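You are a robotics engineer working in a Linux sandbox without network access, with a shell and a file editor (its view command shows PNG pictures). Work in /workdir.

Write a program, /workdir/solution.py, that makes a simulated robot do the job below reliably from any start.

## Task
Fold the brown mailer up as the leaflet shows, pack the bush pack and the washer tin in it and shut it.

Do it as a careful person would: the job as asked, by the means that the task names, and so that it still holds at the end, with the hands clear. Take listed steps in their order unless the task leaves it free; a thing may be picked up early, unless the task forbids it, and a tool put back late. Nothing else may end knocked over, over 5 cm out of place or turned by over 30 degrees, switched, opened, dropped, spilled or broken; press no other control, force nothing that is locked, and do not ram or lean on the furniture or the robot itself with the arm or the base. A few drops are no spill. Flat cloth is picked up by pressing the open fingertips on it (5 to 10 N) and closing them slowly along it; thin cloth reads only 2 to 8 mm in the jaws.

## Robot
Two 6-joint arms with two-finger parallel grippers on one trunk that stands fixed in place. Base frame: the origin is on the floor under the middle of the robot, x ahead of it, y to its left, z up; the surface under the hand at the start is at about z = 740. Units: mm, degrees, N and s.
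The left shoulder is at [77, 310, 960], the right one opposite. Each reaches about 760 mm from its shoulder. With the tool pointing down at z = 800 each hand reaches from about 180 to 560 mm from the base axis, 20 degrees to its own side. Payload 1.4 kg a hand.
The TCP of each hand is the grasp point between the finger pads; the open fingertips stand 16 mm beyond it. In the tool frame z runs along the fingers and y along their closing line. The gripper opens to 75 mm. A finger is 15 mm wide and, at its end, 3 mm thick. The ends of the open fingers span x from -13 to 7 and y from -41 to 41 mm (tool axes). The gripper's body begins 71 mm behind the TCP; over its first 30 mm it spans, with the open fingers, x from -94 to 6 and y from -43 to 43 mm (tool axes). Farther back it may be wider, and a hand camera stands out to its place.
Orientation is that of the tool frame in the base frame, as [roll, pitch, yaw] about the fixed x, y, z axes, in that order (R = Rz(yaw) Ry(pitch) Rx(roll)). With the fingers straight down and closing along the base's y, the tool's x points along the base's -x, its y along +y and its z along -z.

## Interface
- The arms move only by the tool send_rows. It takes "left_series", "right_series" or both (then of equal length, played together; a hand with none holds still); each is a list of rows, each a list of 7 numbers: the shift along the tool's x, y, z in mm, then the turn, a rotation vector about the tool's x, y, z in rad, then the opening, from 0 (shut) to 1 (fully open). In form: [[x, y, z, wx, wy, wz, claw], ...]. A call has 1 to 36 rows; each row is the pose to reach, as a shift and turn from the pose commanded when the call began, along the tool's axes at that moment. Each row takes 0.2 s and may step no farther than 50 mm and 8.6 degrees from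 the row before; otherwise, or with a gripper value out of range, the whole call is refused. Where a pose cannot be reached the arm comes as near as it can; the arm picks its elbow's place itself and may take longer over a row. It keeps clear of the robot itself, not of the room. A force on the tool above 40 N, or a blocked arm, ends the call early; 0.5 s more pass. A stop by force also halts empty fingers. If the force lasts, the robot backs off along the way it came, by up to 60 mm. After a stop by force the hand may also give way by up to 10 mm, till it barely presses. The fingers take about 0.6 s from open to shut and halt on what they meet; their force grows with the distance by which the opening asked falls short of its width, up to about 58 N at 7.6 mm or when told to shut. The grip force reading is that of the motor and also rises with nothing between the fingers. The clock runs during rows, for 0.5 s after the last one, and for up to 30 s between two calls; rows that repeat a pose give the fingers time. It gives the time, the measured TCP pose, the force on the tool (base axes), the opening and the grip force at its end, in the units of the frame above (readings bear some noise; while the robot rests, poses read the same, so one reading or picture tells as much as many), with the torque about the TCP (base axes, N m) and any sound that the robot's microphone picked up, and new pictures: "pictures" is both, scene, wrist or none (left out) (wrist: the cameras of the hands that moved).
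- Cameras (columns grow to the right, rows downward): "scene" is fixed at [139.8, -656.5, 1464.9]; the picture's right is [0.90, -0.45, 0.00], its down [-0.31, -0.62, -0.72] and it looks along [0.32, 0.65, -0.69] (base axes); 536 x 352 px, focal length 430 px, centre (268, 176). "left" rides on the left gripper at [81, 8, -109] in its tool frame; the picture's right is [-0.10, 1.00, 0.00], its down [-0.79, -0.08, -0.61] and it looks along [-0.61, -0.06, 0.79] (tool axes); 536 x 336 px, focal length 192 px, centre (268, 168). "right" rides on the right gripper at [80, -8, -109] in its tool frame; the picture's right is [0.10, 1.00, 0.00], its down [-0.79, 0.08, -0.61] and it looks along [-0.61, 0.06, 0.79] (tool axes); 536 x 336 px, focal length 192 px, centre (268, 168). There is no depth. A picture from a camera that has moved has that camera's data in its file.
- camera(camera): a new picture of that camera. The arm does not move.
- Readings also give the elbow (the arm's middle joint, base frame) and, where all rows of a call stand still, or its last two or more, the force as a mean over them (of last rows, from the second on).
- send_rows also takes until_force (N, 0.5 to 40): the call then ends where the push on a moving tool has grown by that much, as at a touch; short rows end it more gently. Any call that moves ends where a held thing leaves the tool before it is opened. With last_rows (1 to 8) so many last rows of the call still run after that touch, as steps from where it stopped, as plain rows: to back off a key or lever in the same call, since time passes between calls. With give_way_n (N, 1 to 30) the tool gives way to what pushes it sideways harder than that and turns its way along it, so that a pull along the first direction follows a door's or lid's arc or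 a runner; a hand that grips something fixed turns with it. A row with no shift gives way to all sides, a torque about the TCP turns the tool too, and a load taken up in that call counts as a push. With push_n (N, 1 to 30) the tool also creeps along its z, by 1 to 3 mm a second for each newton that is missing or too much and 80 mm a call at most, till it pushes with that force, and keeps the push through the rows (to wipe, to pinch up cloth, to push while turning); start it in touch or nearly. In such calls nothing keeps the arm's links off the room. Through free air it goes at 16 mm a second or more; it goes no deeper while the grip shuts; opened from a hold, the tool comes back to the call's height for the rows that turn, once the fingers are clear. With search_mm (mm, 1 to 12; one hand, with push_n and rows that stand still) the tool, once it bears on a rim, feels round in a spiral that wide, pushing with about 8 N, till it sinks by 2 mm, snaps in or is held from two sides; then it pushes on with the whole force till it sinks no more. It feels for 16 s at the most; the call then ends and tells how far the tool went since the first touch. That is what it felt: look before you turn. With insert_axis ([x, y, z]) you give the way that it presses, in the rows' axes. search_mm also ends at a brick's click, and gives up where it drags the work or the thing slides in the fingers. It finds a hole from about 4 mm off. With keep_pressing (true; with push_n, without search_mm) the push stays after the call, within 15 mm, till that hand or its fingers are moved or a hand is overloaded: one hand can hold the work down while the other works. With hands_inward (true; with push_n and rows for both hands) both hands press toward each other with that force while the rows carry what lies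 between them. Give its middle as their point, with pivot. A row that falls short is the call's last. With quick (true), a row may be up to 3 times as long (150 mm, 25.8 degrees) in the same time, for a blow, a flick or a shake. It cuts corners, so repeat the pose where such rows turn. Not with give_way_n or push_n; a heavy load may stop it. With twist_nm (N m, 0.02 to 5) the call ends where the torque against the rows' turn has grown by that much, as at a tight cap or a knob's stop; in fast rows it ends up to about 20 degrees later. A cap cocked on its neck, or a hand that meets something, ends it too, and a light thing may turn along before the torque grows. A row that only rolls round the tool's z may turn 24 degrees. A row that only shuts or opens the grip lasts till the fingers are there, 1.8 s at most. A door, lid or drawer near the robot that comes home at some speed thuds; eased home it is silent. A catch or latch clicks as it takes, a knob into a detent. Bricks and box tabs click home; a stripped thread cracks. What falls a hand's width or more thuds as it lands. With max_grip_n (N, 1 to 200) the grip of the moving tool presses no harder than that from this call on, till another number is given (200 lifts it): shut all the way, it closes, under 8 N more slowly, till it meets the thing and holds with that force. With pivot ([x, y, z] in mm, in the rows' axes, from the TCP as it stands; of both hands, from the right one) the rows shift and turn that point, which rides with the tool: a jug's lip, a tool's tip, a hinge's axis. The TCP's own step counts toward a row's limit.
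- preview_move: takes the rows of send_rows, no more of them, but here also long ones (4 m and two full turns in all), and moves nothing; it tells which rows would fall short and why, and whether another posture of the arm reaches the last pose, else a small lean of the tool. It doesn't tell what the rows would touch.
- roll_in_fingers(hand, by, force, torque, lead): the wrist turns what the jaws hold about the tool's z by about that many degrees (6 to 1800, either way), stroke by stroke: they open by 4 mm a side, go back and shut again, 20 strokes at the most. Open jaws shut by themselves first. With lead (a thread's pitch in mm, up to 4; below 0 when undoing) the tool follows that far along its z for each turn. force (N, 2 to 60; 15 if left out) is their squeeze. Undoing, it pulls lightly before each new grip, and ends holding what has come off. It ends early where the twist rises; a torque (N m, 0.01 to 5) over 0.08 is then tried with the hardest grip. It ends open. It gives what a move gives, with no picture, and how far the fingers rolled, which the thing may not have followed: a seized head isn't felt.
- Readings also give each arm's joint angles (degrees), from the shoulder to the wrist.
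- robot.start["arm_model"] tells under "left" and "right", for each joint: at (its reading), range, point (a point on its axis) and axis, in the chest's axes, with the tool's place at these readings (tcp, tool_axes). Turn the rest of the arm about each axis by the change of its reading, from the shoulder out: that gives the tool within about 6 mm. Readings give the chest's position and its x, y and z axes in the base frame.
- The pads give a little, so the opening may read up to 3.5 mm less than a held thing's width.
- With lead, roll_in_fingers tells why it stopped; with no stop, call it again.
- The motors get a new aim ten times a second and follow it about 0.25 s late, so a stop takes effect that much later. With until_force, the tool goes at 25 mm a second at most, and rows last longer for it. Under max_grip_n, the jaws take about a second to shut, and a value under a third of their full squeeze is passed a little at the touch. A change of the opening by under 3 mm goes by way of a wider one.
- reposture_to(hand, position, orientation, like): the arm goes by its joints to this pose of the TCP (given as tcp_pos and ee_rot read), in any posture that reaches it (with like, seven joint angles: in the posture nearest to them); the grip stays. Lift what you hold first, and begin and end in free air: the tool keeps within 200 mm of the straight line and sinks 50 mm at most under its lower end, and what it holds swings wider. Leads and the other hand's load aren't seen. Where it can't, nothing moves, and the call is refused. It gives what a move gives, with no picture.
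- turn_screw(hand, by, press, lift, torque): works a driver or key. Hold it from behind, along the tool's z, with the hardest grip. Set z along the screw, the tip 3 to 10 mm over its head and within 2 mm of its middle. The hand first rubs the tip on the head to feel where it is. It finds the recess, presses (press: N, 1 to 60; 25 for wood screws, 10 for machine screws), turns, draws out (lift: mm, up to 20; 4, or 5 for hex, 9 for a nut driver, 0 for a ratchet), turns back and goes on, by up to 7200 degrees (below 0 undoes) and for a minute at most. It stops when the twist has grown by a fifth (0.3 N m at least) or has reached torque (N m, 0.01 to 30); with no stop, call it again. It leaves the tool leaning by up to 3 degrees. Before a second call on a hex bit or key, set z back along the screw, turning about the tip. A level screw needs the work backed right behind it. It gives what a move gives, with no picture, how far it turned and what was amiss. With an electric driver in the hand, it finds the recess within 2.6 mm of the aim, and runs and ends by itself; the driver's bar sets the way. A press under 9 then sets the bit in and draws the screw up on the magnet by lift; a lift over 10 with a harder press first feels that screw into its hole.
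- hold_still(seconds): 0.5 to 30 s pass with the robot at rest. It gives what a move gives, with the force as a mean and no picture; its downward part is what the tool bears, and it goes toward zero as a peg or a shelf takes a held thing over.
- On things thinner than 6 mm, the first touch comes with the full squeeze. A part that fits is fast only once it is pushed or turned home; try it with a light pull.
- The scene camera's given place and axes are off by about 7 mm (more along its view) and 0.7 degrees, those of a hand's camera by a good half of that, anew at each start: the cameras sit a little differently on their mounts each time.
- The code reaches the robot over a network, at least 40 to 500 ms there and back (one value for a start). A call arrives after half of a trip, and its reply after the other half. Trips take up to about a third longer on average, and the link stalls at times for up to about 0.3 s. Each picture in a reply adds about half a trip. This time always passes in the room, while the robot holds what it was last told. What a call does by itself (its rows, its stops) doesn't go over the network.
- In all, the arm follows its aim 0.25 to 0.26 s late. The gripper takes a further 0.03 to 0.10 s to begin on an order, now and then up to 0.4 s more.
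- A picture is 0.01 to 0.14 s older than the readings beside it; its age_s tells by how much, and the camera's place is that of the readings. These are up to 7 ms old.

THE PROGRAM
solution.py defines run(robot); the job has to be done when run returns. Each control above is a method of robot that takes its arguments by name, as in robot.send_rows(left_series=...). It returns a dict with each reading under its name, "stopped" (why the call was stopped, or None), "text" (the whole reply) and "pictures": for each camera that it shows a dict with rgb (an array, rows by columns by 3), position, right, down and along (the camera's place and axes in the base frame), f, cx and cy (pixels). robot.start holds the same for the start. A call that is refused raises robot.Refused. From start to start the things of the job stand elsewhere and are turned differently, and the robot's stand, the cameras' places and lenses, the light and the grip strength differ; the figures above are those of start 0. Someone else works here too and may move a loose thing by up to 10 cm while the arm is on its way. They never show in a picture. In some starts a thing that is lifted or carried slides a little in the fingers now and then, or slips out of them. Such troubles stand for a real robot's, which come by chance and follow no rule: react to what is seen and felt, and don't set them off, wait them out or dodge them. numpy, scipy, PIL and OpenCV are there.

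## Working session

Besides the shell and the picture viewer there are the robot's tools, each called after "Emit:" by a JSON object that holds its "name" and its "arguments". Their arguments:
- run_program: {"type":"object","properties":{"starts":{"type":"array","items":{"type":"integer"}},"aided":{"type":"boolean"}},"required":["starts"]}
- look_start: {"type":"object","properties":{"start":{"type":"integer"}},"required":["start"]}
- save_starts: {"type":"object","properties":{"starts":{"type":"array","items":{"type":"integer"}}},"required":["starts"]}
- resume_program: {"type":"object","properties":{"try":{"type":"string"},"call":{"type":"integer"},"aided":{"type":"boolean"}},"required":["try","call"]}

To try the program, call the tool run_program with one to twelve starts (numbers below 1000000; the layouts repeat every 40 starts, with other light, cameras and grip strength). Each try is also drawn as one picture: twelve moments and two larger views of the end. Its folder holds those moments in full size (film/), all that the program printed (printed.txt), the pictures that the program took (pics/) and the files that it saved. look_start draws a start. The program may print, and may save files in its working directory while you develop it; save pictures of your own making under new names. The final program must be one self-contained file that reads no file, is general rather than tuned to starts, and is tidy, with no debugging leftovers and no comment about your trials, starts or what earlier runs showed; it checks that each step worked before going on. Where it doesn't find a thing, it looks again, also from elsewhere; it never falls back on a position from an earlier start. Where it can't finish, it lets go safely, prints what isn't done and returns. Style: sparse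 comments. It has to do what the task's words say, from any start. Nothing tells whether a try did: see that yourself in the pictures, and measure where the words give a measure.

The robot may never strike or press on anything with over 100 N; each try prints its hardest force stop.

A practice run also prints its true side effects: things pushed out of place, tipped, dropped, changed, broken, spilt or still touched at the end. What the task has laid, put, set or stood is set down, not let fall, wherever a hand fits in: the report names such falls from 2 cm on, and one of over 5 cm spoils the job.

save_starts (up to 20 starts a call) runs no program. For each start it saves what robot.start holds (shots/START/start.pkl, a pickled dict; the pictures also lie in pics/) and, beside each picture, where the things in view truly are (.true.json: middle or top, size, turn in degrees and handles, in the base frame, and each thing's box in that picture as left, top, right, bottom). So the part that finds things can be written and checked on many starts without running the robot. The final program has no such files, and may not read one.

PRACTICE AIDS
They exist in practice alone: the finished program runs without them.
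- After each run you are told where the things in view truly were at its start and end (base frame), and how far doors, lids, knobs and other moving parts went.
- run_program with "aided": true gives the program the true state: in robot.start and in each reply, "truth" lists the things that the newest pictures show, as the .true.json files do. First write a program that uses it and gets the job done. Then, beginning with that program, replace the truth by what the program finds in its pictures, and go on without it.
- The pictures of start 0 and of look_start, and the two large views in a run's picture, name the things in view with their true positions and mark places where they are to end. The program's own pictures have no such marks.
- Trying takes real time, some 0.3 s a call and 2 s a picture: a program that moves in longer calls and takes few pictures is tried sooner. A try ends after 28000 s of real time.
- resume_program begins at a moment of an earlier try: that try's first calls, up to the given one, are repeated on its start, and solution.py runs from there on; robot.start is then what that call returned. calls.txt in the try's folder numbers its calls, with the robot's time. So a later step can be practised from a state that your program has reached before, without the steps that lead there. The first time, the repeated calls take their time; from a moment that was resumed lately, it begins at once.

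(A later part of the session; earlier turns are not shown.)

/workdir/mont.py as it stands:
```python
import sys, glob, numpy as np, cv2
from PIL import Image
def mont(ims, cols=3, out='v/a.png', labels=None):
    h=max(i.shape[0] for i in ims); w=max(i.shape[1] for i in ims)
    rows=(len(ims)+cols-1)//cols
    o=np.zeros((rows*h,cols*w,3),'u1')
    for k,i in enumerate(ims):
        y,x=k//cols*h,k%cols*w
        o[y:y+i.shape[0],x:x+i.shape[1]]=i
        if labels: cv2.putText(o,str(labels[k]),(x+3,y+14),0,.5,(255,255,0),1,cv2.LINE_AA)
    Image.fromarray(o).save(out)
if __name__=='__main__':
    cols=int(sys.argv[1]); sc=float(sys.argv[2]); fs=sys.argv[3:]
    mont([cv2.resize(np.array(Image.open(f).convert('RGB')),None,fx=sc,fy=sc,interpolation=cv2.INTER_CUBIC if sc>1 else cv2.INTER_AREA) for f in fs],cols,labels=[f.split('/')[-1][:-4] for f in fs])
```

```bash
cd /workdir && cat gl.py gl2.py vis.py lg.py dry.py ed.py; cat solution.py | tail -30
```

```text
# per-view camera fits against the true blank -> v/gl.pkl
from vis import *
import sys
def true_state(L,upto=None):
    tr=[t for l in L for t in l.get('truth') or []]; P,an=truth_state(tr,dict.fromkeys(PANELS,0))
    return np.r_[P[:2,3],np.degrees(np.arctan2(P[1,0],P[0,0])),0,0,0,[an[k] for k in FOLDS]]
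def one(v,st):
    F=frames_of(st); x=np.zeros(6); e0=v.eye(); E=lambda x:frame(expm(np.radians(x[:3])),x[3:])@e0
    for r in (12,6,3,3):
        panel,rim,found,normal,n=v.card_edges(E(x),F,r); P=on_panels(F,panel,rim)
        f=lambda x:((v.project(E(x),P)-found)*normal).sum(1)+v.hand.trim[9]
        x=solve(f,x,0,vec(3,3,3,20,20,20),r/6)
    r=f(x); ok=abs(r)<1.2
    if ok.sum()<60 or ok.sum()<.6*n: return None
    return dict(P=P[ok],found=found[ok],normal=normal[ok],r=r[ok],rim=rim[ok],panel=panel[ok],eye=E(x),q=v.joints,h=v.hand.name,mount=v.hand.mount,n=v.n)
if __name__=='__main__':
    out=[]
    for run in ['4s19','4s17']+[f'42s{s}' for s in (2,6,9,15,23,28,1,34)]:
        L=load(run); a=mkarms(); vs=views_of(a,L[1:]); st=true_state(L)
        for h in a.hands: w=[v for v in vs if v.hand is h and v.gap>73]; fit_mount(w); learn_table_tint(w)
        vs=views_of(a,L[1:])
        _,tr,share=fit_mailer(vs,st,st*0,vec(2,2,2,2,2,4,.15,.15,.15,.3),(25,20,14,8,4,3,3))
        for h in a.hands: h.trim=tr[h]
        print(run,len(vs),round(share,2),*tr.values())
        out+=[dict(d,run=run) for d in (one(v,st) for v in vs) if d]
    pickle.dump(out,open('v/gl.pkl','wb')); print(len(out),np.mean([d['r'].std() for d in out]))
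from vis import *
import sys
D=pickle.load(open('v/gl.pkl','rb'))
def grav(h,q):
    T,A,P=chain(h,q)
    ms=[(1.4,(P[1]+P[2])/2,2),(1.0,(P[2]+P[3])/2,3),(.45,(P[3]+P[4])/2+A[4]*SIDE[h]*40,4),(.4,P[4],5),(.6,apply(T,(-35,0,-110)),6)]
    return np.array([sum(m*9.81e-3*np.cross(c-P[j],-Z)@A[j] for m,c,k in ms if j<k) for j in range(6)])
keys=sorted({(d['run'],d['h']) for d in D})
def res(d,y,q0):
    p=apply(inv(frame(expm(np.radians(y[:3])),y[3:6])@chain(d['h'],d['q']+q0)[0]@d['mount']),d['P']); u=p[:,:2]/p[:,2:]
    return ((u*(191.7+y[7])*(1+y[8]/1000*(u*u).sum(1,keepdims=True))+(267.5,167.5)+y[9:]-d['found'])*d['normal']).sum(1)+y[6]
def tw(a,p): return np.r_[a,np.radians(np.cross(p,a)),np.zeros(5)]
def sh(a): return np.r_[0,0,0,a,np.zeros(5)]
for k in keys:
    S=[d for d in D if (d['run'],d['h'])==k]; q0=least_squares(lambda q:np.concatenate([res(d,np.zeros(11),q) for d in S]),np.zeros(6)).x; prev=S[0]['q']
    for d in S:
        r=res(d,np.zeros(11),q0); J=np.array([(res(d,e*.001,q0)-r)/.001 for e in np.eye(11)]).T; d.update(H=J.T@J,b=J.T@r,c=r@r,N=len(r))
        T,A,P=chain(d['h'],d['q']+q0); Q=np.array([tw(a,p) for a,p in zip(A,P)]).T; I=np.eye(11); g=grav(d['h'],d['q']); q=np.radians(d['q']-[15,20,100,50,80,0]); s=SIDE[d['h']]; d['T']=T
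        M=lambda *c:np.array(c).T; Rt=T[:3,:3].T; e1=np.cross(A[1],Z)
        d['t']=dict(off=(Q,3),rot=(M(*[tw(a,T[:3,3]) for a in Rt*[[s],[1],[s]]]),.3),pos=(M(*[sh(a) for a in Rt*[[1],[s],[1]]]),1.5),bloom=(I[:,6:7],.3),f=(I[:,7:8],2),k1=(I[:,8:9],5),pp=(I[:,9:],2),
          base=(M(sh(X),sh(s*Y),sh(Z)),3),tilt=(M(tw(s*X,P[0]),tw(Y,P[0])),.5),sag=((Q*(g-[0,9,4.7,.4,0,0]))[:,1:]*[.2,.4,1,1,1],1),play=((Q*np.tanh(g/.05))[:,3:],.4),gain=(Q,1),gain1=(Q*q,1),
          sq=(Q*q*q,.5),dirn=(Q*np.tanh((d['q']-prev)/2),.2),
          links=(M(sh(e1),sh(A[1]*s),sh(unit(P[2]-P[1])),sh(unit(P[3]-P[2])),sh(unit(P[4]-P[3])),sh(A[4]*s)),2),
          skew=(M(tw(e1*s,P[1]),tw(unit(P[2]-P[1])*s,P[2]),tw(unit(P[3]-P[2])*s,P[3]),tw(unit(P[4]-P[3])*s,P[4]),tw(np.cross(A[4],A[5]),P[4])),.4),
          droop=(M(tw(A[1],P[0])*g[1]/9),.5))
        d['t']['gain']=d['t'].pop('gain1'); prev=d['q']
def ev(glob,per,show=False):
    t=D[0]['t']; ng=sum(t[k][0].shape[1] for k in glob); npr=sum(t[k][0].shape[1] for k in per); n=ng+npr*len(keys)
    sig=np.concatenate([[t[k][1]]*t[k][0].shape[1] for k in glob+per*len(keys)]); H=np.diag(1/sig**2); b=np.zeros(n); Ms=[]
    for d in D:
        M=np.hstack([d['t'][k][0] for k in glob+per]); i=keys.index((d['run'],d['h'])); ix=np.r_[:ng,ng+npr*i:ng+npr*(i+1)]; Ms.append((M,ix))
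        H[np.ix_(ix,ix)]+=M.T@d['H']@M/2; b[ix]+=M.T@d['b']/2
    x=-np.linalg.solve(H,b); cs=[]
    for d,(M,ix) in zip(D,Ms): y=M@x[ix]; cs.append(y@d['H']@y+2*y@d['b']+d['c']); d['y']=y
    if show:
        i=0
        for k in glob: m=t[k][0].shape[1]; print(' G',k,x[i:i+m]); i+=m
        i=0; P=x[ng:].reshape(len(keys),-1)
        for k in per: m=t[k][0].shape[1]; print(' P',k,P[:,i:i+m].mean(0),P[:,i:i+m].std(0)); i+=m
    return round(sum(cs)/2+((x/sig)**2).sum()+np.linalg.slogdet(H*np.outer(sig,sig))[1]),round(np.sqrt(sum(cs)/sum(d['N'] for d in D)),3)
if __name__=='__main__':
    G=[];P=['off','bloom']
    for it in range(12):
        c=[(ev(G+[k],P),'G',k) for k in D[0]['t'] if k not in G]+[(ev(G,P+[k]),'P',k) for k in D[0]['t'] if k not in P]; c.sort(); print(*[f'{w}{k} {e[0]} {e[1]}' for e,w,k in c[:3]],sep=' | '); (G if c[0][1]=='G' else P).append(c[0][2])
    ev(G,P,True)
from lg import *
import time
for m in 'kin card arms vision'.split(): exec(compile(open(f'src/{m}.py').read(),f'src/{m}.py','exec'))
exec(open('src/dev.py').read().replace("open('out.txt'","open('/dev/null'"))
np.set_printoptions(precision=2,suppress=True,linewidth=200)
class Stub: start=None
def mkarms(): return Arms(Stub,frame(rot(Z,-90),(375,0,740)))
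def views_of(a,ls,hs=HANDS):
    o=[]
    for l in ls:
        for h in a.hands:
            if h.name in l['pictures'] and h.name in hs:
                p=l['pictures'][h.name]
                if 'rgb' not in p: p['rgb']=rgb(p)
                a.reply=l; o.append(View(a,h)); o[-1].n=l['n']
    return o
def draw(v,state=None,reach=3,scale=1):
    im=v.rgb.astype('u1').copy(); im[np.isnan(v.tint)]//=2; im[np.isnan(v.tint),2]+=60
    if state is not None:
        F=frames_of(state); e=v.eye(); panel,rim,found,normal,_=v.card_edges(e,F,reach)
        m=v.silhouette(e,F); im[(m-cv2.erode(m,np.ones((2,2))))>0]=(255,0,0)
        for u in found: cv2.circle(im,tuple(np.round(u).astype(int)),0,(0,255,0))
    return cv2.resize(im,None,fx=scale,fy=scale,interpolation=cv2.INTER_AREA)
import glob,pickle,sys,numpy as np,cv2
from mont import mont
def rundir(r=None):
    if r is None: return sorted(glob.glob('runs/*/'))[-1]
    a,_,b=str(r).partition('s'); return glob.glob('runs/%03d_start%s/'%(int(a),b or '*'))[0]
def load(r=None):
    R=rundir(r); L=pickle.load(open(R+'log.pkl','rb'))
    for c in ('left','right','scene'):
        fs=sorted(glob.glob(R+f'pics/*_{c}.png'),key=lambda f:int(f.split('/')[-1].split('_')[0])); ps=[l['pictures'][c] for l in L if c in l['pictures']]
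        for f,p in zip(fs[::-1],ps[::-1]): p['file']=f
    return L
def rgb(p): return cv2.imread(p['file'])[...,::-1].copy()
if __name__=='__main__':
    c,s,*ns=sys.argv[1:]; r=None
    if ':' in ns[0]: r,ns[0]=ns[0].split(':')
    L={l['n']:l for l in load(r)}
    mont([cv2.resize(rgb(p),None,fx=float(s),fy=float(s),interpolation=cv2.INTER_AREA) for n in ns for p in L[int(n)]['pictures'].values()],int(c),labels=ns)
# kinematic dry run of solution.py: joint margins and clearances
from geo import *
import pickle, json, runpy
def rpy(a): return Rotation.from_euler('xyz', a, degrees=True).as_matrix()
NAMES='tip+ fin+ rack+ tip- fin- rack- plate motor stalk cam upper elbow fore j4 j5 bracket hub'.split()
def gjk(A,B):
    from scipy.optimize import nnls
    v=A.mean(0)-B.mean(0); S=[]
    for _ in range(30):
        w=A[(A@v).argmin()]-B[(B@v).argmax()]
        if S and v@v-v@w<1e-3*(v@v)+1e-6: break
        S.append(w); P=np.array(S); l=nnls(np.vstack([P.T,np.full(len(S),1e4)]),[0,0,0,1e4])[0]; l/=l.sum(); v=l@P; S=[s for s,k in zip(S,l) if k>1e-9]
        if v@v<1e-2: return 0.
    return np.linalg.norm(v)
def clear(HA,HB,na=NAMES,nb=NAMES,lim=60):
    best=(lim,'','')
    ca=[(a.mean(0),np.linalg.norm(a-a.mean(0),axis=1).max()) for a in HA]; cb=[(a.mean(0),np.linalg.norm(a-a.mean(0),axis=1).max()) for a in HB]
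    for d,i,j in sorted((np.linalg.norm(a[0]-b[0])-a[1]-b[1],i,j) for i,a in enumerate(ca) for j,b in enumerate(cb)):
        if d>best[0]: break
        best=min(best,(round(gjk(HA[i],HB[j])),na[i],nb[j]))
    return best
class Dry:
    Refused=ValueError
    def __init__(s,n):
        s.start=pickle.load(open(f'shots/{n}/start.pkl','rb')); s.start['truth']=[dict(name='brown mailer front wall',now=20,centre=0,yaw=0,tilt=0)]
        s.T={h:frame(rpy(s.start[h+'_ee_rot']),s.start[h+'_tcp_pos']) for h in HANDS}; s.g={h:1 for h in HANDS}; s.n=0; s.bad=False
    def rep(s):
        r=dict(s.start,text='',pictures={}); s.n+=1
        for h in HANDS: r[h+'_tcp_pos']=s.T[h][:3,3]; r[h+'_ee_rot']=Rotation.from_matrix(s.T[h][:3,:3]).as_euler('xyz',degrees=True)
        return r
    def reposture_to(s,hand,position,orientation,like=None): s.T[hand]=frame(rpy(orientation),position); return s.rep()
    def camera(s,camera): return dict(s.rep(),pictures=s.start['pictures'])
    def hold_still(s,seconds): return s.rep()
    def send_rows(s,**k):
        rows={h:k[h+'_series'] for h in HANDS if h+'_series' in k}; T0=dict(s.T); c=(99,);t=(99,); m=(99,)
        for i in range(len(next(iter(rows.values())))):
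            for h in rows:
                r=rows[h][i]; N=T0[h]@frame(expm(r[3:6]),r[:3]); D=inv(s.T[h])@N
                assert np.linalg.norm(D[:3,3])<=50*(1+2*k.get('quick',0)) and np.linalg.norm(logm(D[:3,:3]))<=.15*(1+2*k.get('quick',0)),(s.n+1,i)
                s.T[h]=N; s.g[h]=r[6]
            H={h:hulls(h,joints_for(h,s.T[h])[0],s.g[h]*75) for h in HANDS}
            c=min(c,clear(H['left'],H['right'],lim=30),*[clear(H[h][:10]+H[h][13:],[PLATE],NAMES[:10]+NAMES[13:],['trunk'],30) for h in rows])
            t=min(t,*[(round(P[:,2].min()-740),n) for h in rows for P,n in zip(H[h],NAMES) if n[:3] not in ('tip',)])
            m=min(m,*[(round(joints_for(h,s.T[h])[1]),h,joints_for(h,s.T[h])[0].round().tolist()) for h in rows])
        s.bad|=c[0]<4 or t[0]<1
        if c[0]<15 or t[0]<8 or m[0]<3: sys.stdout.write(f'{s.n+1} {c} {t} {m}\n')
        return s.rep()
if __name__=='__main__': runpy.run_path('solution.py')['run'](Dry(19))
import re
def put(f,code):
    """replace (or append) methods/functions by name"""
    s=open(f).read()
    ind=re.match(r'\n*( *)',code).group(1)
    for m in re.finditer(rf'^{ind}def (\w+)\(.*?(?=^{ind}def |\Z)',code,re.S|re.M):
        new=m.group(0).rstrip()+'\n'
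        o=re.search(rf'^{ind}def {m.group(1)}\([^\n]*\n(?:(?:{ind} +[^\n]*)?\n)*',s,re.M)
        if o: s=s[:o.start()]+new+s[o.start()+len(o.group(0).rstrip())+1:]
        else: s=s.rstrip()+'\n\n'+('' if ind else '\n')+new
    open(f,'w').write(s)
def sub(f,*a):
    s=open(f).read()
    for x,y in zip(a[::2],a[1::2]):
        assert x in s,x
        s=s.replace(x,y)
    open(f,'w').write(s)
    flat=m['tilt']==0
    o=least_squares(lambda x:np.r_[(apply(P(x),A)-B).ravel(),x[3]-m['yaw'],x[4:]*(3 if flat else .1),np.hypot(*x[4:])-m['tilt'],(x[2]-740)*flat*3],np.r_[m['centre'],m['yaw'],.01,.01])
    return P(o.x),angles
def brief(pose,angles):
    return ('(%.1f %.1f %.1f y%.1f t%.0f) '%(*(pose[:3,3]-(0,0,740)),np.degrees(np.arctan2(pose[1,0],pose[0,0])),np.degrees(np.arccos(min(1,pose[2,2])))) if pose is not None else '')+' '.join('%s%.0f'%(short(n),angles[n]) for n in PANELS if abs(angles.get(n,0))>=1.5)
OUT=open('out.txt','w')
def note(*a): OUT.write(' '.join(str(x) for x in a)+'\n'); OUT.flush()
class Rec:
    def __init__(s,robot,n=0):
        s.r=robot; s.start=robot.start; s.Refused=robot.Refused; s.n=n-1; s.log=[]; s.truth=[]; s.snaps={}; s.keep(robot.start,'start',{})
    def keep(s,r,name,k):
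        s.n+=1
        if name!='camera': s.truth=[]
        s.truth=s.truth+list(r.get('truth') or [])*bool(r.get('pictures'))
        s.log.append(dict(r,n=s.n,call=name,args=k,pictures={c:{a:b for a,b in p.items() if a!='rgb'} for c,p in (r.get('pictures') or {}).items()}))
        x=[l for l in r['text'].split('\n') if l and not l.startswith(('left_','right_','chest','time','taken')) and 'joints allow' not in l]
        if x: note('  !',s.n,' | '.join(x)[:200])
        return r
    def __getattr__(s,name):
        f=getattr(s.r,name)
        return lambda **k:s.keep(f(**k),name,k)
    def save(s): pickle.dump(s.log,open('log.pkl','wb')); pickle.dump(s.snaps,open('snaps.pkl','wb'))

def run(robot):
    r=Rec(robot); a=Arms(r,frame(rot(Z,-90),(375,0,740)))
    for h in sorted(a.hands,key=lambda h:-abs(a.reading(h)[1,3])): a.jump(h)
    for p in [dict(x=260,y=-70,z=260,out=0,front=4),dict(x=260,y=20,z=270,out=0,front=20),dict(x=200,y=0,z=200,out=25,front=10,spin=40),dict(x=170,y=0,z=220,out=10,spin=100),dict(x=190,y=-60,z=200,out=25,spin=-40)]:
        for h in a.hands: h.to(**REST|p).dwell(2)
        a.play(pictures='wrist')
    r.save()
```

```bash
cd /workdir && cat des.py chk.py; ls runs | tail -20; ls exp
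```

```text
# design aid: clearances of a hand pose against the card, the table, the trunk and the other hand
from geo import *
from scipy.spatial import cKDTree, ConvexHull
import itertools
exec(open('src/card.py').read()); exec(open('src/arms.py').read())
exec(open('src/fold.py').read().split('class Job')[0])
np.set_printoptions(precision=1,suppress=True,linewidth=200)
NAMES='tip+ fin+ rack+ tip- fin- rack- plate motor stalk cam upper elbow fore j4 j5 bracket hub'.split()
def surf(P,d):
    H=ConvexHull(P,qhull_options='QJ'); o=[]
    for a,b,c in P[H.simplices]:
        n=1+int(max(np.linalg.norm(a-b),np.linalg.norm(a-c),np.linalg.norm(b-c))/d*1.5)
        o+=[a+(b-a)*i/n+(c-a)*j/n for i in range(n+1) for j in range(n+1-i)]
    o=np.array(o); return np.vstack([P,o[np.unique((o/d).round(),axis=0,return_index=True)[1]]])
SF=[surf(f,d) for f,d in zip(FINGER,(3,6,10))]; SH=[surf(p,12) for p in HAND]; SA=[(k,surf(p,16)) for k,p in ARM]
def cloud(h,q,op):
    L=links(h,q); T=L[5]@frame(DOWN,TCP_AT)
    return [apply(T,(f+[0,op/2,0])*[1,s,1]) for s in (1,-1) for f in SF]+[apply(T,p) for p in SH]+[apply(L[k],p) for k,p in SA]
LAB=np.concatenate([[i]*len(c) for i,c in enumerate(cloud('left',JOINT_ZERO,0))])
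def fill(o,d=3):
    o=np.array(o,'f4'); P=[a+(b-a)*t for a,b in zip(o,np.roll(o,-1,0)) for t in np.linspace(0,1,2+int(np.linalg.norm(b-a)/2))]
    P+=[(x,y) for x in np.arange(o[:,0].min(),o[:,0].max(),d) for y in np.arange(o[:,1].min(),o[:,1].max(),d) if cv2.pointPolygonTest(o,(float(x),float(y)),False)>0]
    return np.c_[P,np.full(len(P),1.4)]
PP={n:fill(v[3]) for n,v in PANELS.items()}
def short(n): return {'base':'base','front wall':'F','back wall':'B','lid':'Lid','tuck flap':'Tk'}.get(n) or n[0]+{'outer wall':'O','wall top':'T','inner wall':'I','front ear':'fe','back ear':'be','lid wing':'W'}[n.split(' ',1)[1]]
POSE=frame(rot(Z,-90),(375,-10,740))
def A(**k): return {n:k.get(short(n),k.get(short(n)[1:],0) if n[:4] in('left','righ') else 0) for n in PANELS}
def card(an,skip=(),pose=None):
    F=panel_frames(POSE if pose is None else pose,an); ns=[n for n in PANELS if short(n) not in skip]
    return cKDTree(np.vstack([apply(F[n],PP[n]) for n in ns])),np.concatenate([[short(n)]*len(PP[n]) for n in ns])
def arm(h,**p):
    H=Hand(h,POSE); p=dict(REST,out=0)|p; q,m=joints_for(h,H.tool(p)); return np.vstack(cloud(h,q,p['gap'])),q,m
def other(h,**p): return cKDTree(arm(h,**p)[0]),np.array([h[0].upper()+NAMES[i] for i in LAB])
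TIP=np.isin(LAB,(0,3)); FIN=np.isin(LAB,(1,4)); BODY=~TIP&~FIN
def check(h,p,obs):
    P,q,m=arm(h,**p); d=P[:,2]-740; w=np.full(len(P),'table',object)
    t=np.linalg.norm(np.maximum(0,np.maximum(PLATE.min(0)-P,P-PLATE.max(0))),axis=1)+100*(LAB==10); w[t<d]='trunk'; d=np.minimum(d,t)
    for T,l in obs:
        e,i=T.query(P,distance_upper_bound=60); k=e<d; w[k]=l[i[k]]; d=np.minimum(d,e)
    o=[]
    for M in (TIP,FIN,BODY):
        i=np.flatnonzero(M)[d[M].argmin()]; o.append((int(round(d[i])),NAMES[LAB[i]]+'/'+w[i]))
    return int(m),o,q.round()
def best(h,path,outs=range(-30,71,10),fronts=range(-30,61,10),spins=range(-90,121,30),n=5,fw=2.5):
    res=[]
    for o,f,s in itertools.product(outs,fronts,spins):
        sc=(99,)
        for p,obs in path:
            p=dict(out=o,front=f,spin=s)|p
            if joints_for(h,Hand(h,POSE).tool(dict(REST)|p))[1]<2: sc=(-1,); break
            m,c,q=check(h,p,obs); sc=min(sc,(min(m*4,c[1][0]*fw,c[2][0]),m,c[1:]))
            if sc[0]<4: break
        res.append((sc,(o,f,s)))
    for r in sorted(res,reverse=True)[:n]: print(r[1],r[0])
def score(h,p,obs,fw=2.5):
    if joints_for(h,Hand(h,POSE).tool(REST|p))[1]<1: return -1
    m,c,q=check(h,p,obs); return min(m*4,c[1][0]*fw,c[2][0])
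def plan(h,path,outs=range(30,81,7),fronts=range(-14,64,7),spins=range(-120,136,15),fw=2.5,cap=25,jump=1):
    G=list(itertools.product(outs,fronts,spins)); sh=(len(outs),len(fronts),len(spins))
    S=[np.array([score(h,dict(out=o,front=f,spin=s)|p,obs,fw) for o,f,s in G]).reshape(sh) for p,obs in path]
    print('best each',[(int(s.max()),G[s.argmax()]) for s in S])
    M=np.min(S,0); print('const',M.max(),G[M.argmax()])
    V=[S[0]]
    for s in S[1:]: V.append(np.minimum(s,ndimage.maximum_filter(V[-1],2*jump+1,mode='nearest')))
    i=np.unravel_index((V[-1]+.01*S[-1]).argmax(),sh); o=[i]
    for v,s in zip(V[-2::-1],S[-2::-1]):
        k=np.zeros(sh); k[i]=1; k=ndimage.maximum_filter(k,2*jump+1)+k*.001; i=np.unravel_index(((v+.01*s+5)*k).argmax(),sh); o.append(i)
    for (p,obs),i in zip(path,o[::-1]):
        l=dict(out=outs[i[0]],front=fronts[i[1]],spin=spins[i[2]]); print(list(l.values()),*check(h,l|p,obs))
    return S
# python3 chk.py "A(F=88,...)" skip,skip 'setup step' ... -- 'checked step' ... : clearances of whole steps against a fixed card
import sys,des
from des import *
from dry import Dry,rpy
import json
class Chk(Dry):
    obs=None
    def test(s,Q):
        if s.obs is None: return
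        for h in Q:
            o=[k for k in HANDS if k!=h][0]; qo=Q.get(o,joints_for(o,s.T[o])[0])
            P=np.vstack(cloud(h,Q[h],s.g[h]*75)); d=P[:,2]-740; w=np.full(len(P),'table',object)
            t=np.linalg.norm(np.maximum(0,np.maximum(PLATE.min(0)-P,P-PLATE.max(0))),axis=1)+100*(LAB==10); w[t<d]='trunk'; d=np.minimum(d,t)
            key=(o,qo.tobytes(),s.g[o])
            if getattr(s,'key',0)!=key: s.key=key; s.tree=(cKDTree(np.vstack(cloud(o,qo,s.g[o]*75))),np.array(['@'+n for n in NAMES])[LAB])
            for T,l in s.obs+[s.tree]:
                e,i=T.query(P,distance_upper_bound=30); k=e<d; w[k]=l[i[k]]; d=np.minimum(d,e)
            for n,M in (('fin',FIN),('body',BODY)):
                i=np.flatnonzero(M)[d[M].argmin()]; s.w[h[0]+n]=min(s.w.get(h[0]+n,(99,)),(int(round(d[i])),NAMES[LAB[i]]+'/'+w[i],s.i))
            m=min((Q[h]-JOINT_LO).min(),(JOINT_HI-Q[h]).min(),(Q[h][2]-24)/2); s.w[h[0]+'joint']=min(s.w.get(h[0]+'joint',(99,)),(int(m),str(Q[h].round().astype(int).tolist()),s.i))
    def tell(s,name,n):
        x=[f'{k[0]}:{v[1]} {v[0]}@{v[2]}' for k,v in s.w.items() if v[0]<dict(fin=5,body=14,joint=5)[k[1:]]]
        if x: print('  ',s.n+1,name,n,' | '.join(x))
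        return s.rep()
    def reposture_to(s,hand,position,orientation,like=None):
        a=joints_for(hand,s.T[hand])[0]; s.T[hand]=frame(rpy(orientation),position); b=joints_for(hand,s.T[hand])[0]; s.w={}
        for s.i in range(11): s.test({hand:a+(b-a)*s.i/10})
        return s.tell('jump',10)
    def send_rows(s,**k):
        rows={h:k[h+'_series'] for h in HANDS if h+'_series' in k}; T0=dict(s.T); s.w={}
        for s.i in range(len(next(iter(rows.values())))):
            for h in rows: r=rows[h][s.i]; s.T[h]=T0[h]@frame(expm(r[3:6]),r[:3]); s.g[h]=r[6]
            s.test({h:joints_for(h,s.T[h])[0] for h in rows})
        return s.tell('rows',s.i+1)
ns={}; exec(compile(''.join(open(f'src/{m}.py').read() for m in 'kin card arms dev aided fold'.split()).replace("open('out.txt'","open('/dev/null'"),'x','exec'),ns); ns['STIFFNESS'][:]=1e9
d=Chk(19); d.start['truth']=[dict(name='washer tin',centre=(520,-240,750),yaw=0,tilt=0),dict(name='bush pack',centre=(520,220,750),yaw=0,tilt=0)]
ST=dict(pose=POSE,an=A()); ns['truth_state']=lambda t,an:(ST['pose'],ST['an'])
j=ns['Job'](ns['Rec'](d)); L,R=j.left,j.right; L.trim*=0; R.trim*=0
for h in (L,R): j.arms.jump(h)
K={}
def go(step,skip='',on=True,**k):
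    K.update(k); ST['an']=A(**K); d.obs=[card(ST['an'],skip.split(),ST['pose'])] if on else None
    if on: print(step)
    eval('j.'+step)
    if L.rows or R.rows: j.play()
030_start19
031_start19
032_start19
033_start19
034_start19
035_start19
036_start19
037_start19
038_start19
039_start19
040_start19
041_start19
042_start1
042_start15
042_start2
042_start23
042_start28
042_start34
042_start6
042_start9
base0.py
base1.py
base2.py
e2.py
e3.py
e4.py
e5.py
e6.py
e7.py
e8.py
```

View /workdir/start0/pics/000_scene.png

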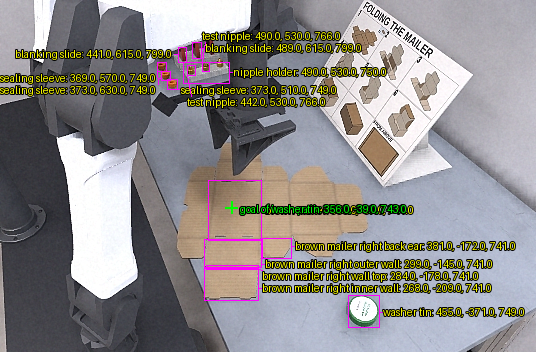

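```bash
cd /workdir && cut -c1-150 runs/036_start19/out.txt | grep -v snap | head -90; cut -c1-150 runs/037_start19/out.txt | grep -v snap | head -70
```

```text
== stage(R,"washer tin")
   washer tin [488.0, -148.0, 749.0] -103.0 0
7  (364.0 46.9 -0.3 y-93.2 t0)  | r e[0,-1,-1] F[-1,-1,2] op0
== stage(L,"bush pack")
   bush pack [583.0, 243.0, 750.0] -69.0 0
19  (364.1 46.9 -0.1 y-93.2 t0)  | l e[0,0,-1] F[0,0,0] op50
== slide(R)
27  (364.0 46.9 -0.2 y-93.1 t0)  | r e[0,0,-1] F[0,1,0] op74
30  (370.1 13.1 0.4 y-91.6 t0)  | r e[-1,-2,-1] F[-4,5,-1] op74
33  (371.1 6.9 0.4 y-91.4 t0)  | r e[-2,-1,-3] F[0,2,-3] op74
== lift_front(R)
36  (371.1 6.9 0.4 y-91.4 t0)  | r e[0,-1,-1] F[-3,1,-1] op74
40 top (371.4 7.0 0.3 y-91.3 t0) F14 | r e[2,-2,-6] F[0,2,23] op57
43  (372.2 10.5 0.3 y-91.1 t0) F14 | r e[1,-2,-1] F[-4,5,-2] op75
== lift_back(R)
47  (372.3 10.4 0.2 y-91.1 t0) F14 | r e[0,0,1] F[4,-6,1] op75
51 top (371.2 10.9 0.3 y-91.0 t0) F14 B11 | r e[4,-9,-11] F[-2,1,22] op52
54  (372.1 10.6 0.2 y-90.9 t0) F14 B12 | r e[0,1,-1] F[0,0,-2] op75
== raise_back(R,L)
57  (372.2 10.6 0.2 y-90.9 t0) F14 B12
59  (372.2 10.7 0.2 y-90.9 t0) F14 B12 | r e[-1,2,1] F[2,-2,1] op75
63 top (374.2 11.8 -0.0 y-89.4 t0) F14 B101 Lid8 | r e[-2,-1,5] F[0,1,2] op0
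== crease_back(R,L)
69  (374.3 11.8 -0.0 y-89.4 t0) F14 B50 | l e[1,1,-1] F[0,0,-2] op15
71  (374.2 11.8 0.2 y-89.5 t0) F14 B50 | r e[-1,1,0] F[0,-2,0] op75
74 top (374.3 11.7 0.1 y-89.4 t0) B141 Lid2 rbe-7 lbe-7 | r e[0,-3,4] F[4,6,13] op0
78  (373.7 11.7 0.2 y-89.5 t0) F14 B84 lbe-4 | r e[-1,1,0] F[0,3,1] op75
== crease_front(R,L)
81 top (381.2 12.1 0.0 y-87.6 t0) F137 B84 rfe-2 rbe-4 lfe-2 lbe-4 | r e[1,0,0] F[3,-7,7] op0
87  (380.9 12.1 0.1 y-87.7 t0) B83 lbe-4 | r e[0,1,0] F[1,1,0] op74 | l e[0,1,0] F[1,4,0] op75
== pinch_front(L)
89  (380.9 12.1 0.1 y-87.7 t0) B83 lbe-4 | l e[0,1,0] F[-1,3,-1] op75
91  (382.1 13.2 0.3 y-87.7 t0) F89 B80 rbe-4 lbe-4 | l e[-1,0,2] F[1,-2,1] op2
== fold_ear(R,1)
94  (381.5 15.7 0.2 y-86.5 t0) F90 B80 rbe-10 lbe-4 | r e[7,7,3] F[3,-1,2] op0
96 top (383.8 17.2 0.2 y-85.7 t0) F90 B71 rbe140 | r e[2,-2,-1] F[3,-3,3] op0
99  (383.8 16.3 0.2 y-86.2 t0) F89 B71 rbe83 lbe-4 | r e[0,3,0] F[-2,3,-2] op0
== fold_ear(R,-1)
102  (383.6 16.0 0.2 y-86.4 t0) F90 B71 rbe83 lbe-4 | r e[-2,-1,1] F[1,0,2] op0
104 top (383.6 15.2 0.2 y-87.4 t0) F89 B72 rfe162 rbe83 lbe-4 | r e[4,7,-1] F[4,4,0] op0
107  (383.0 15.0 0.3 y-87.5 t0) F89 B72 rfe96 rbe83 lbe-4 | r e[1,1,-3] F[0,0,-3] op0
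== rest(R)
== let_go(L)
== pinch_front(R)
115  (383.1 15.0 0.2 y-87.4 t0) rfe96 lbe-4 | r e[0,1,0] F[0,1,-1] op75
117  (383.7 15.2 0.3 y-87.2 t0) F89 B71 rfe96 rbe83 lbe-4 | r e[-1,0,1] F[1,-1,0] op2
== fold_ear(L,1)
120  (382.9 11.8 0.3 y-88.6 t0) F90 B72 rfe96 rbe83 lbe-11 | l e[7,8,2] F[4,-1,5] op0
122 top (387.3 10.2 0.3 y-88.9 t0) F89 B74 rfe96 rbe83 lbe141 | l e[1,-3,-2] F[2,-1,2] op0
125  (387.3 11.3 0.2 y-88.4 t0) F89 B73 rfe96 rbe83 lbe84 | l e[0,2,0] F[-1,2,-2] op0
== fold_ear(L,-1)
128  (386.8 11.9 0.2 y-88.1 t0) F89 B73 rfe96 rbe83 lbe84 | l e[0,-1,0] F[1,1,1] op0
130 top (386.0 12.4 0.1 y-87.4 t0) F89 B73 rfe96 rbe83 lfe161 lbe84 | l e[3,7,0] F[3,6,-1] op0
133  (385.6 12.8 0.2 y-87.2 t0) F89 B73 rfe96 rbe83 lfe96 lbe84 | l e[3,0,-3] F[-1,-1,-2] op0
== swing_lid(L,100,.5)
135  (385.6 12.9 0.1 y-87.2 t0) F89 B73 rfe96 rbe83 lfe96 lbe84 | l e[3,0,-3] F[0,1,-2] op0
138 top (384.5 13.4 0.3 y-86.5 t0) F90 B93 Lid8 rfe96 rbe83 lfe96 lbe84 | l e[2,5,-1] F[3,4,1] op0
== roll_side(L,R)
144  (386.2 12.1 14.3 y-87.6 t9) F89 B84 rfe96 rbe83 rO9 lfe96 lbe84 | l e[0,-1,0] F[0,0,2] op0
146  (386.4 12.1 14.3 y-87.7 t9) F89 B84 rfe96 rbe83 rO9 lfe96 lbe84 lO2 | l e[-1,-2,1] F[0,1,2] op0
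149  (389.1 12.8 0.4 y-87.9 t0) F89 B83 rfe96 rbe83 lfe90 lbe90 lO90 lT83 lI70 | l e[-1,3,2] F[0,1,1] op29
151  (388.3 12.5 0.2 y-87.7 t0) F89 B83 rfe96 rbe83 lfe90 lbe90 lO90 lT69 lI111 | l e[0,2,1] F[-1,3,2] op9
153  (388.2 12.1 0.2 y-87.8 t0) F89 B83 rfe96 rbe83 lfe90 lbe90 lO90 lT79 lI101 | l e[1,2,2] F[3,1,2] op13
  ! 155 heard: click, click
156  (387.8 12.7 0.1 y-87.6 t0) F89 B83 rfe96 rbe83 lfe90 lbe90 lO90 lT80 lI99 | l e[6,-5,-7] F[1,-1,24] op0
158  (387.8 12.9 0.1 y-87.6 t0) F89 B83 rfe96 rbe83 lfe90 lbe89 lO90 lT80 lI99 | l e[2,2,0] F[-1,2,-1] op0
== rest(L)
== let_go(R)
== pinch_front(L)
166  (387.8 13.0 0.0 y-87.5 t0) rfe96 rbe83 lfe90 lO90 lT80 lI99 | l e[1,1,-1] F[-1,-2,-1] op74
168  (389.1 12.7 0.2 y-87.4 t0) F89 B83 rfe96 rbe83 lfe90 lbe89 lO90 lT80 lI99 | l e[0,0,1] F[1,-2,2] op2
== roll_side(R,L)
171  (389.9 14.1 15.4 y-87.0 t10) F89 B83 rfe96 rbe83 lfe90 lbe89 lO90 lT80 lI99 | r e[0,0,0] F[0,-1,2] op0
173  (390.0 14.2 15.3 y-87.0 t10) F89 B83 rfe96 rbe83 lfe90 lbe89 lO90 lT80 lI99 | r e[-1,-2,0] F[1,0,-1] op0
176  (390.6 15.2 0.2 y-86.7 t0) F89 B84 rfe95 rbe90 rO90 rT87 rI62 lfe90 lbe89 lO90 lT80 lI99 | r e[-2,4,3] F[0,-3,2] op32
178  (391.3 14.1 0.3 y-87.1 t0) F88 B84 rfe90 rbe90 rO90 rT72 rI109 lfe90 lbe89 lO90 lT80 lI99 | r e[-1,3,2] F[0,3,2] op9
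  ! 179 heard: click, click
180  (391.4 14.7 0.3 y-86.8 t0) F88 B84 rfe90 rbe90 rO90 rT80 rI101 lfe90 lbe89 lO90 lT80 lI99 | r e[0,3,1] F[4,1,3] op12
183  (391.7 14.9 0.2 y-87.1 t0) F88 rfe90 rbe90 rO90 rT79 rI100 lfe90 lbe89 lO90 lT80 lI99 | r e[5,-7,-8] F[1,-2,25] op0
185  (392.0 14.7 0.2 y-87.0 t0) F88 rfe90 rbe89 rO90 rT79 rI100 lfe90 lbe89 lO90 lT80 lI99 | r e[1,1,-2] F[-1,5,-2] op0
== rest(R)
== let_go(L)
== stow(R,"washer tin")
   washer tin [441.0, -242.0, 749.0] -95.0 0
197  (392.0 14.4 -0.0 y-87.0 t0) F88 B84 rfe90 rbe89 rO90 rT79 rI100 lO90 lT80 | r e[0,-1,0] F[1,-1,0] op51
199  (392.0 14.3 -0.0 y-87.0 t0) F88 B84 rfe90 rbe89 rO90 rT79 rI100 lT80
202  (392.0 14.4 0.0 y-87.0 t0) F88 B84 rfe90 rbe89 rO90 rT79 rI100 lbe89 lO90 lT80 lI99 | r e[1,0,1] F[0,-1,1] op51
   washer tin [395.0, -17.0, 752.0] -101.0 0
== stow(L,"bush pack")
   bush pack [507.0, 260.0, 750.0] -1.0 0
== pinch_lid(R)
247  (386.6 13.6 -0.1 y-87.6 t0) rfe90 rO90 rT79 rI100 rW93 lfe90 lbe89 lO90 lT80 lI99 | r e[0,0,0] F[0,0,1] op74
249  (385.7 13.4 0.1 y-87.6 t0) F88 B84 Lid4 rfe90 rbe89 rO90 rT79 rI100 rW93 lT80 | r e[1,1,1] F[0,3,3] op2
== fold_wing(L)
252 46 (383.3 12.9 -0.0 y-86.4 t0) Lid4 rbe89 rT79 rI100 rW93 lfe90 lbe89 lO90 lT80 lI99 lW38 | l e[2,4,-1] F[2,5,-4] op0
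254 91 (383.3 12.6 0.1 y-86.4 t0) B84 Lid4 rbe89 rT79 rW93 lfe90 lbe89 lO90 lT80 lI99 lW86 | l e[2,2,-1] F[2,2,2] op0
256 137 (383.4 12.7 0.1 y-86.5 t0) B84 Lid4 rbe89 rT79 rW93 lfe90 lbe89 lO90 lT80 lI99 lW129 | l e[2,0,-1] F[4,-2,2] op0
258 top (383.8 12.6 0.0 y-86.8 t0) B84 Lid4 rbe89 rT79 rW93 lfe90 lbe89 lO90 lT80 lI99 lW152 | l e[2,-2,-1] F[2,-4,3] op0
261  (384.0 12.5 -0.0 y-86.9 t0) B84 Lid4 rfe90 rbe89 rO90 rT79 rI100 rW93 lO90 lT80 lW90 | l e[1,-2,-1] F[-1,-1,-2] op0
== rest(L)
== pinch_front(L)
266  (384.1 12.6 0.0 y-87.0 t0) F88 B84 Lid4 rfe90 rbe89 rO90 rT79 rI100 rW93 lT80 lW90 | l e[-1,0,1] F[0,-3,0] op75
268  (384.3 12.6 0.1 y-87.0 t0) F89 B84 Lid4 rT79 rW93 lfe90 lbe89 lO90 lT80 lI99 lW90 | l e[0,-1,0] F[1,-4,1] op2
== fold_tuck(R)
271 4 (384.6 12.3 0.2 y-87.3 t0) F89 B84 Lid5 Tk4 rfe90 rW93 lfe90 lbe89 lO90 lT80 lI99 lW90 | r e[1,-2,-2] F[1,0,0] op2
273 30 (384.8 12.3 0.2 y-87.3 t0) F89 B84 Lid3 Tk31 rfe90 rW93 lfe90 lbe89 lO90 lT80 lI99 lW90 | r e[0,-3,-2] F[0,4,1] op2
275 56 (386.1 13.5 0.2 y-86.8 t0) F89 B84 Tk61 rfe90 rW93 lfe90 lbe89 lO90 lT80 lI99 lW90 | r e[-1,-3,-2] F[0,-1,3] op2
278  (387.1 14.1 0.1 y-86.5 t0) F89 B83 Tk83 rT79 rI100 rW93 lfe90 lbe89 lO90 lT80 lI99 lW90 | r e[-1,-2,-1] F[1,-1,3] op2
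== let_go(L)
== shut(R,L)
287  (387.0 14.0 -0.1 y-86.7 t0) Tk48 rbe89 rO90 rT79 rI100 rW93 lbe89 lO90 lT80 lI99 lW90 | r e[0,0,0] F[0,-3,-1] op75 | l e[-1,0,0] F[0,-1,-1] op75
291 (3, 70) (382.2 13.1 0.0 y-84.3 t0) F89 B84 Lid9 Tk68 rbe89 rT79 rI100 rW92 lO90 lT80 lI99 lW90 | r e[-1,3,2] F[-3,6,4] op50
294 (10, 90) (382.3 13.0 -0.0 y-84.2 t0) F89 B85 Lid14 Tk90 rbe90 rT79 rI100 rW92 lO90 lT80 lI99 lW90 | r e[0,3,3] F[-3,4,5] op50
297 (20, 102) (382.3 13.1 0.0 y-84.1 t0) F89 B86 Lid25 Tk103 rbe90 rT79 rI100 rW92 lO90 lT80 lI99 lW90 | r e[1,-1,2] F[-2,2,6] op50
300 (32, 110) (382.4 13.1 -0.0 y-84.3 t0) F89 B86 Lid38 Tk106 rbe90 rT79 rI100 rW92 lO90 lT80 lI99 lW90 | r e[3,-6,0] F[-1,1,4] op50
303 (44, 114) (385.0 13.7 0.0 y-85.0 t0) F89 B86 Lid38 Tk113 rbe90 rT79 rW92 lfe90 lO90 lT80 lI99 lW90 | r e[1,-1,0] F[-2,2,4] op50
306 (54, 116) (385.0 13.6 0.1 y-85.0 t0) F89 B87 Lid46 Tk118 rbe90 rT79 rW92 lfe90 lO90 lT80 lI99 lW90 | r e[-1,2,3] F[-1,2,4] op50
309 (62, 116) (385.0 13.7 0.0 y-85.0 t0) F89 B87 Lid53 Tk122 rbe90 rT79 rW92 lfe90 lO90 lT80 lI99 lW90 | r e[-2,5,6] F[1,-1,6] op50
312 (68, 114) (385.0 13.7 -0.0 y-84.9 t0) F89 B87 Lid61 Tk126 rT79 rI100 rW92 lfe90 lO90 lT80 lI99 lW90 | r e[-2,7,6] F[1,0,8] op50
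```

```bash
cd /workdir && python3 lg.py 3 1 36:71 78 89 115 133 166 && cp v/a.png v/b.png && python3 lg.py 3 1 37:247 266 287
```

```text
(no output)
```

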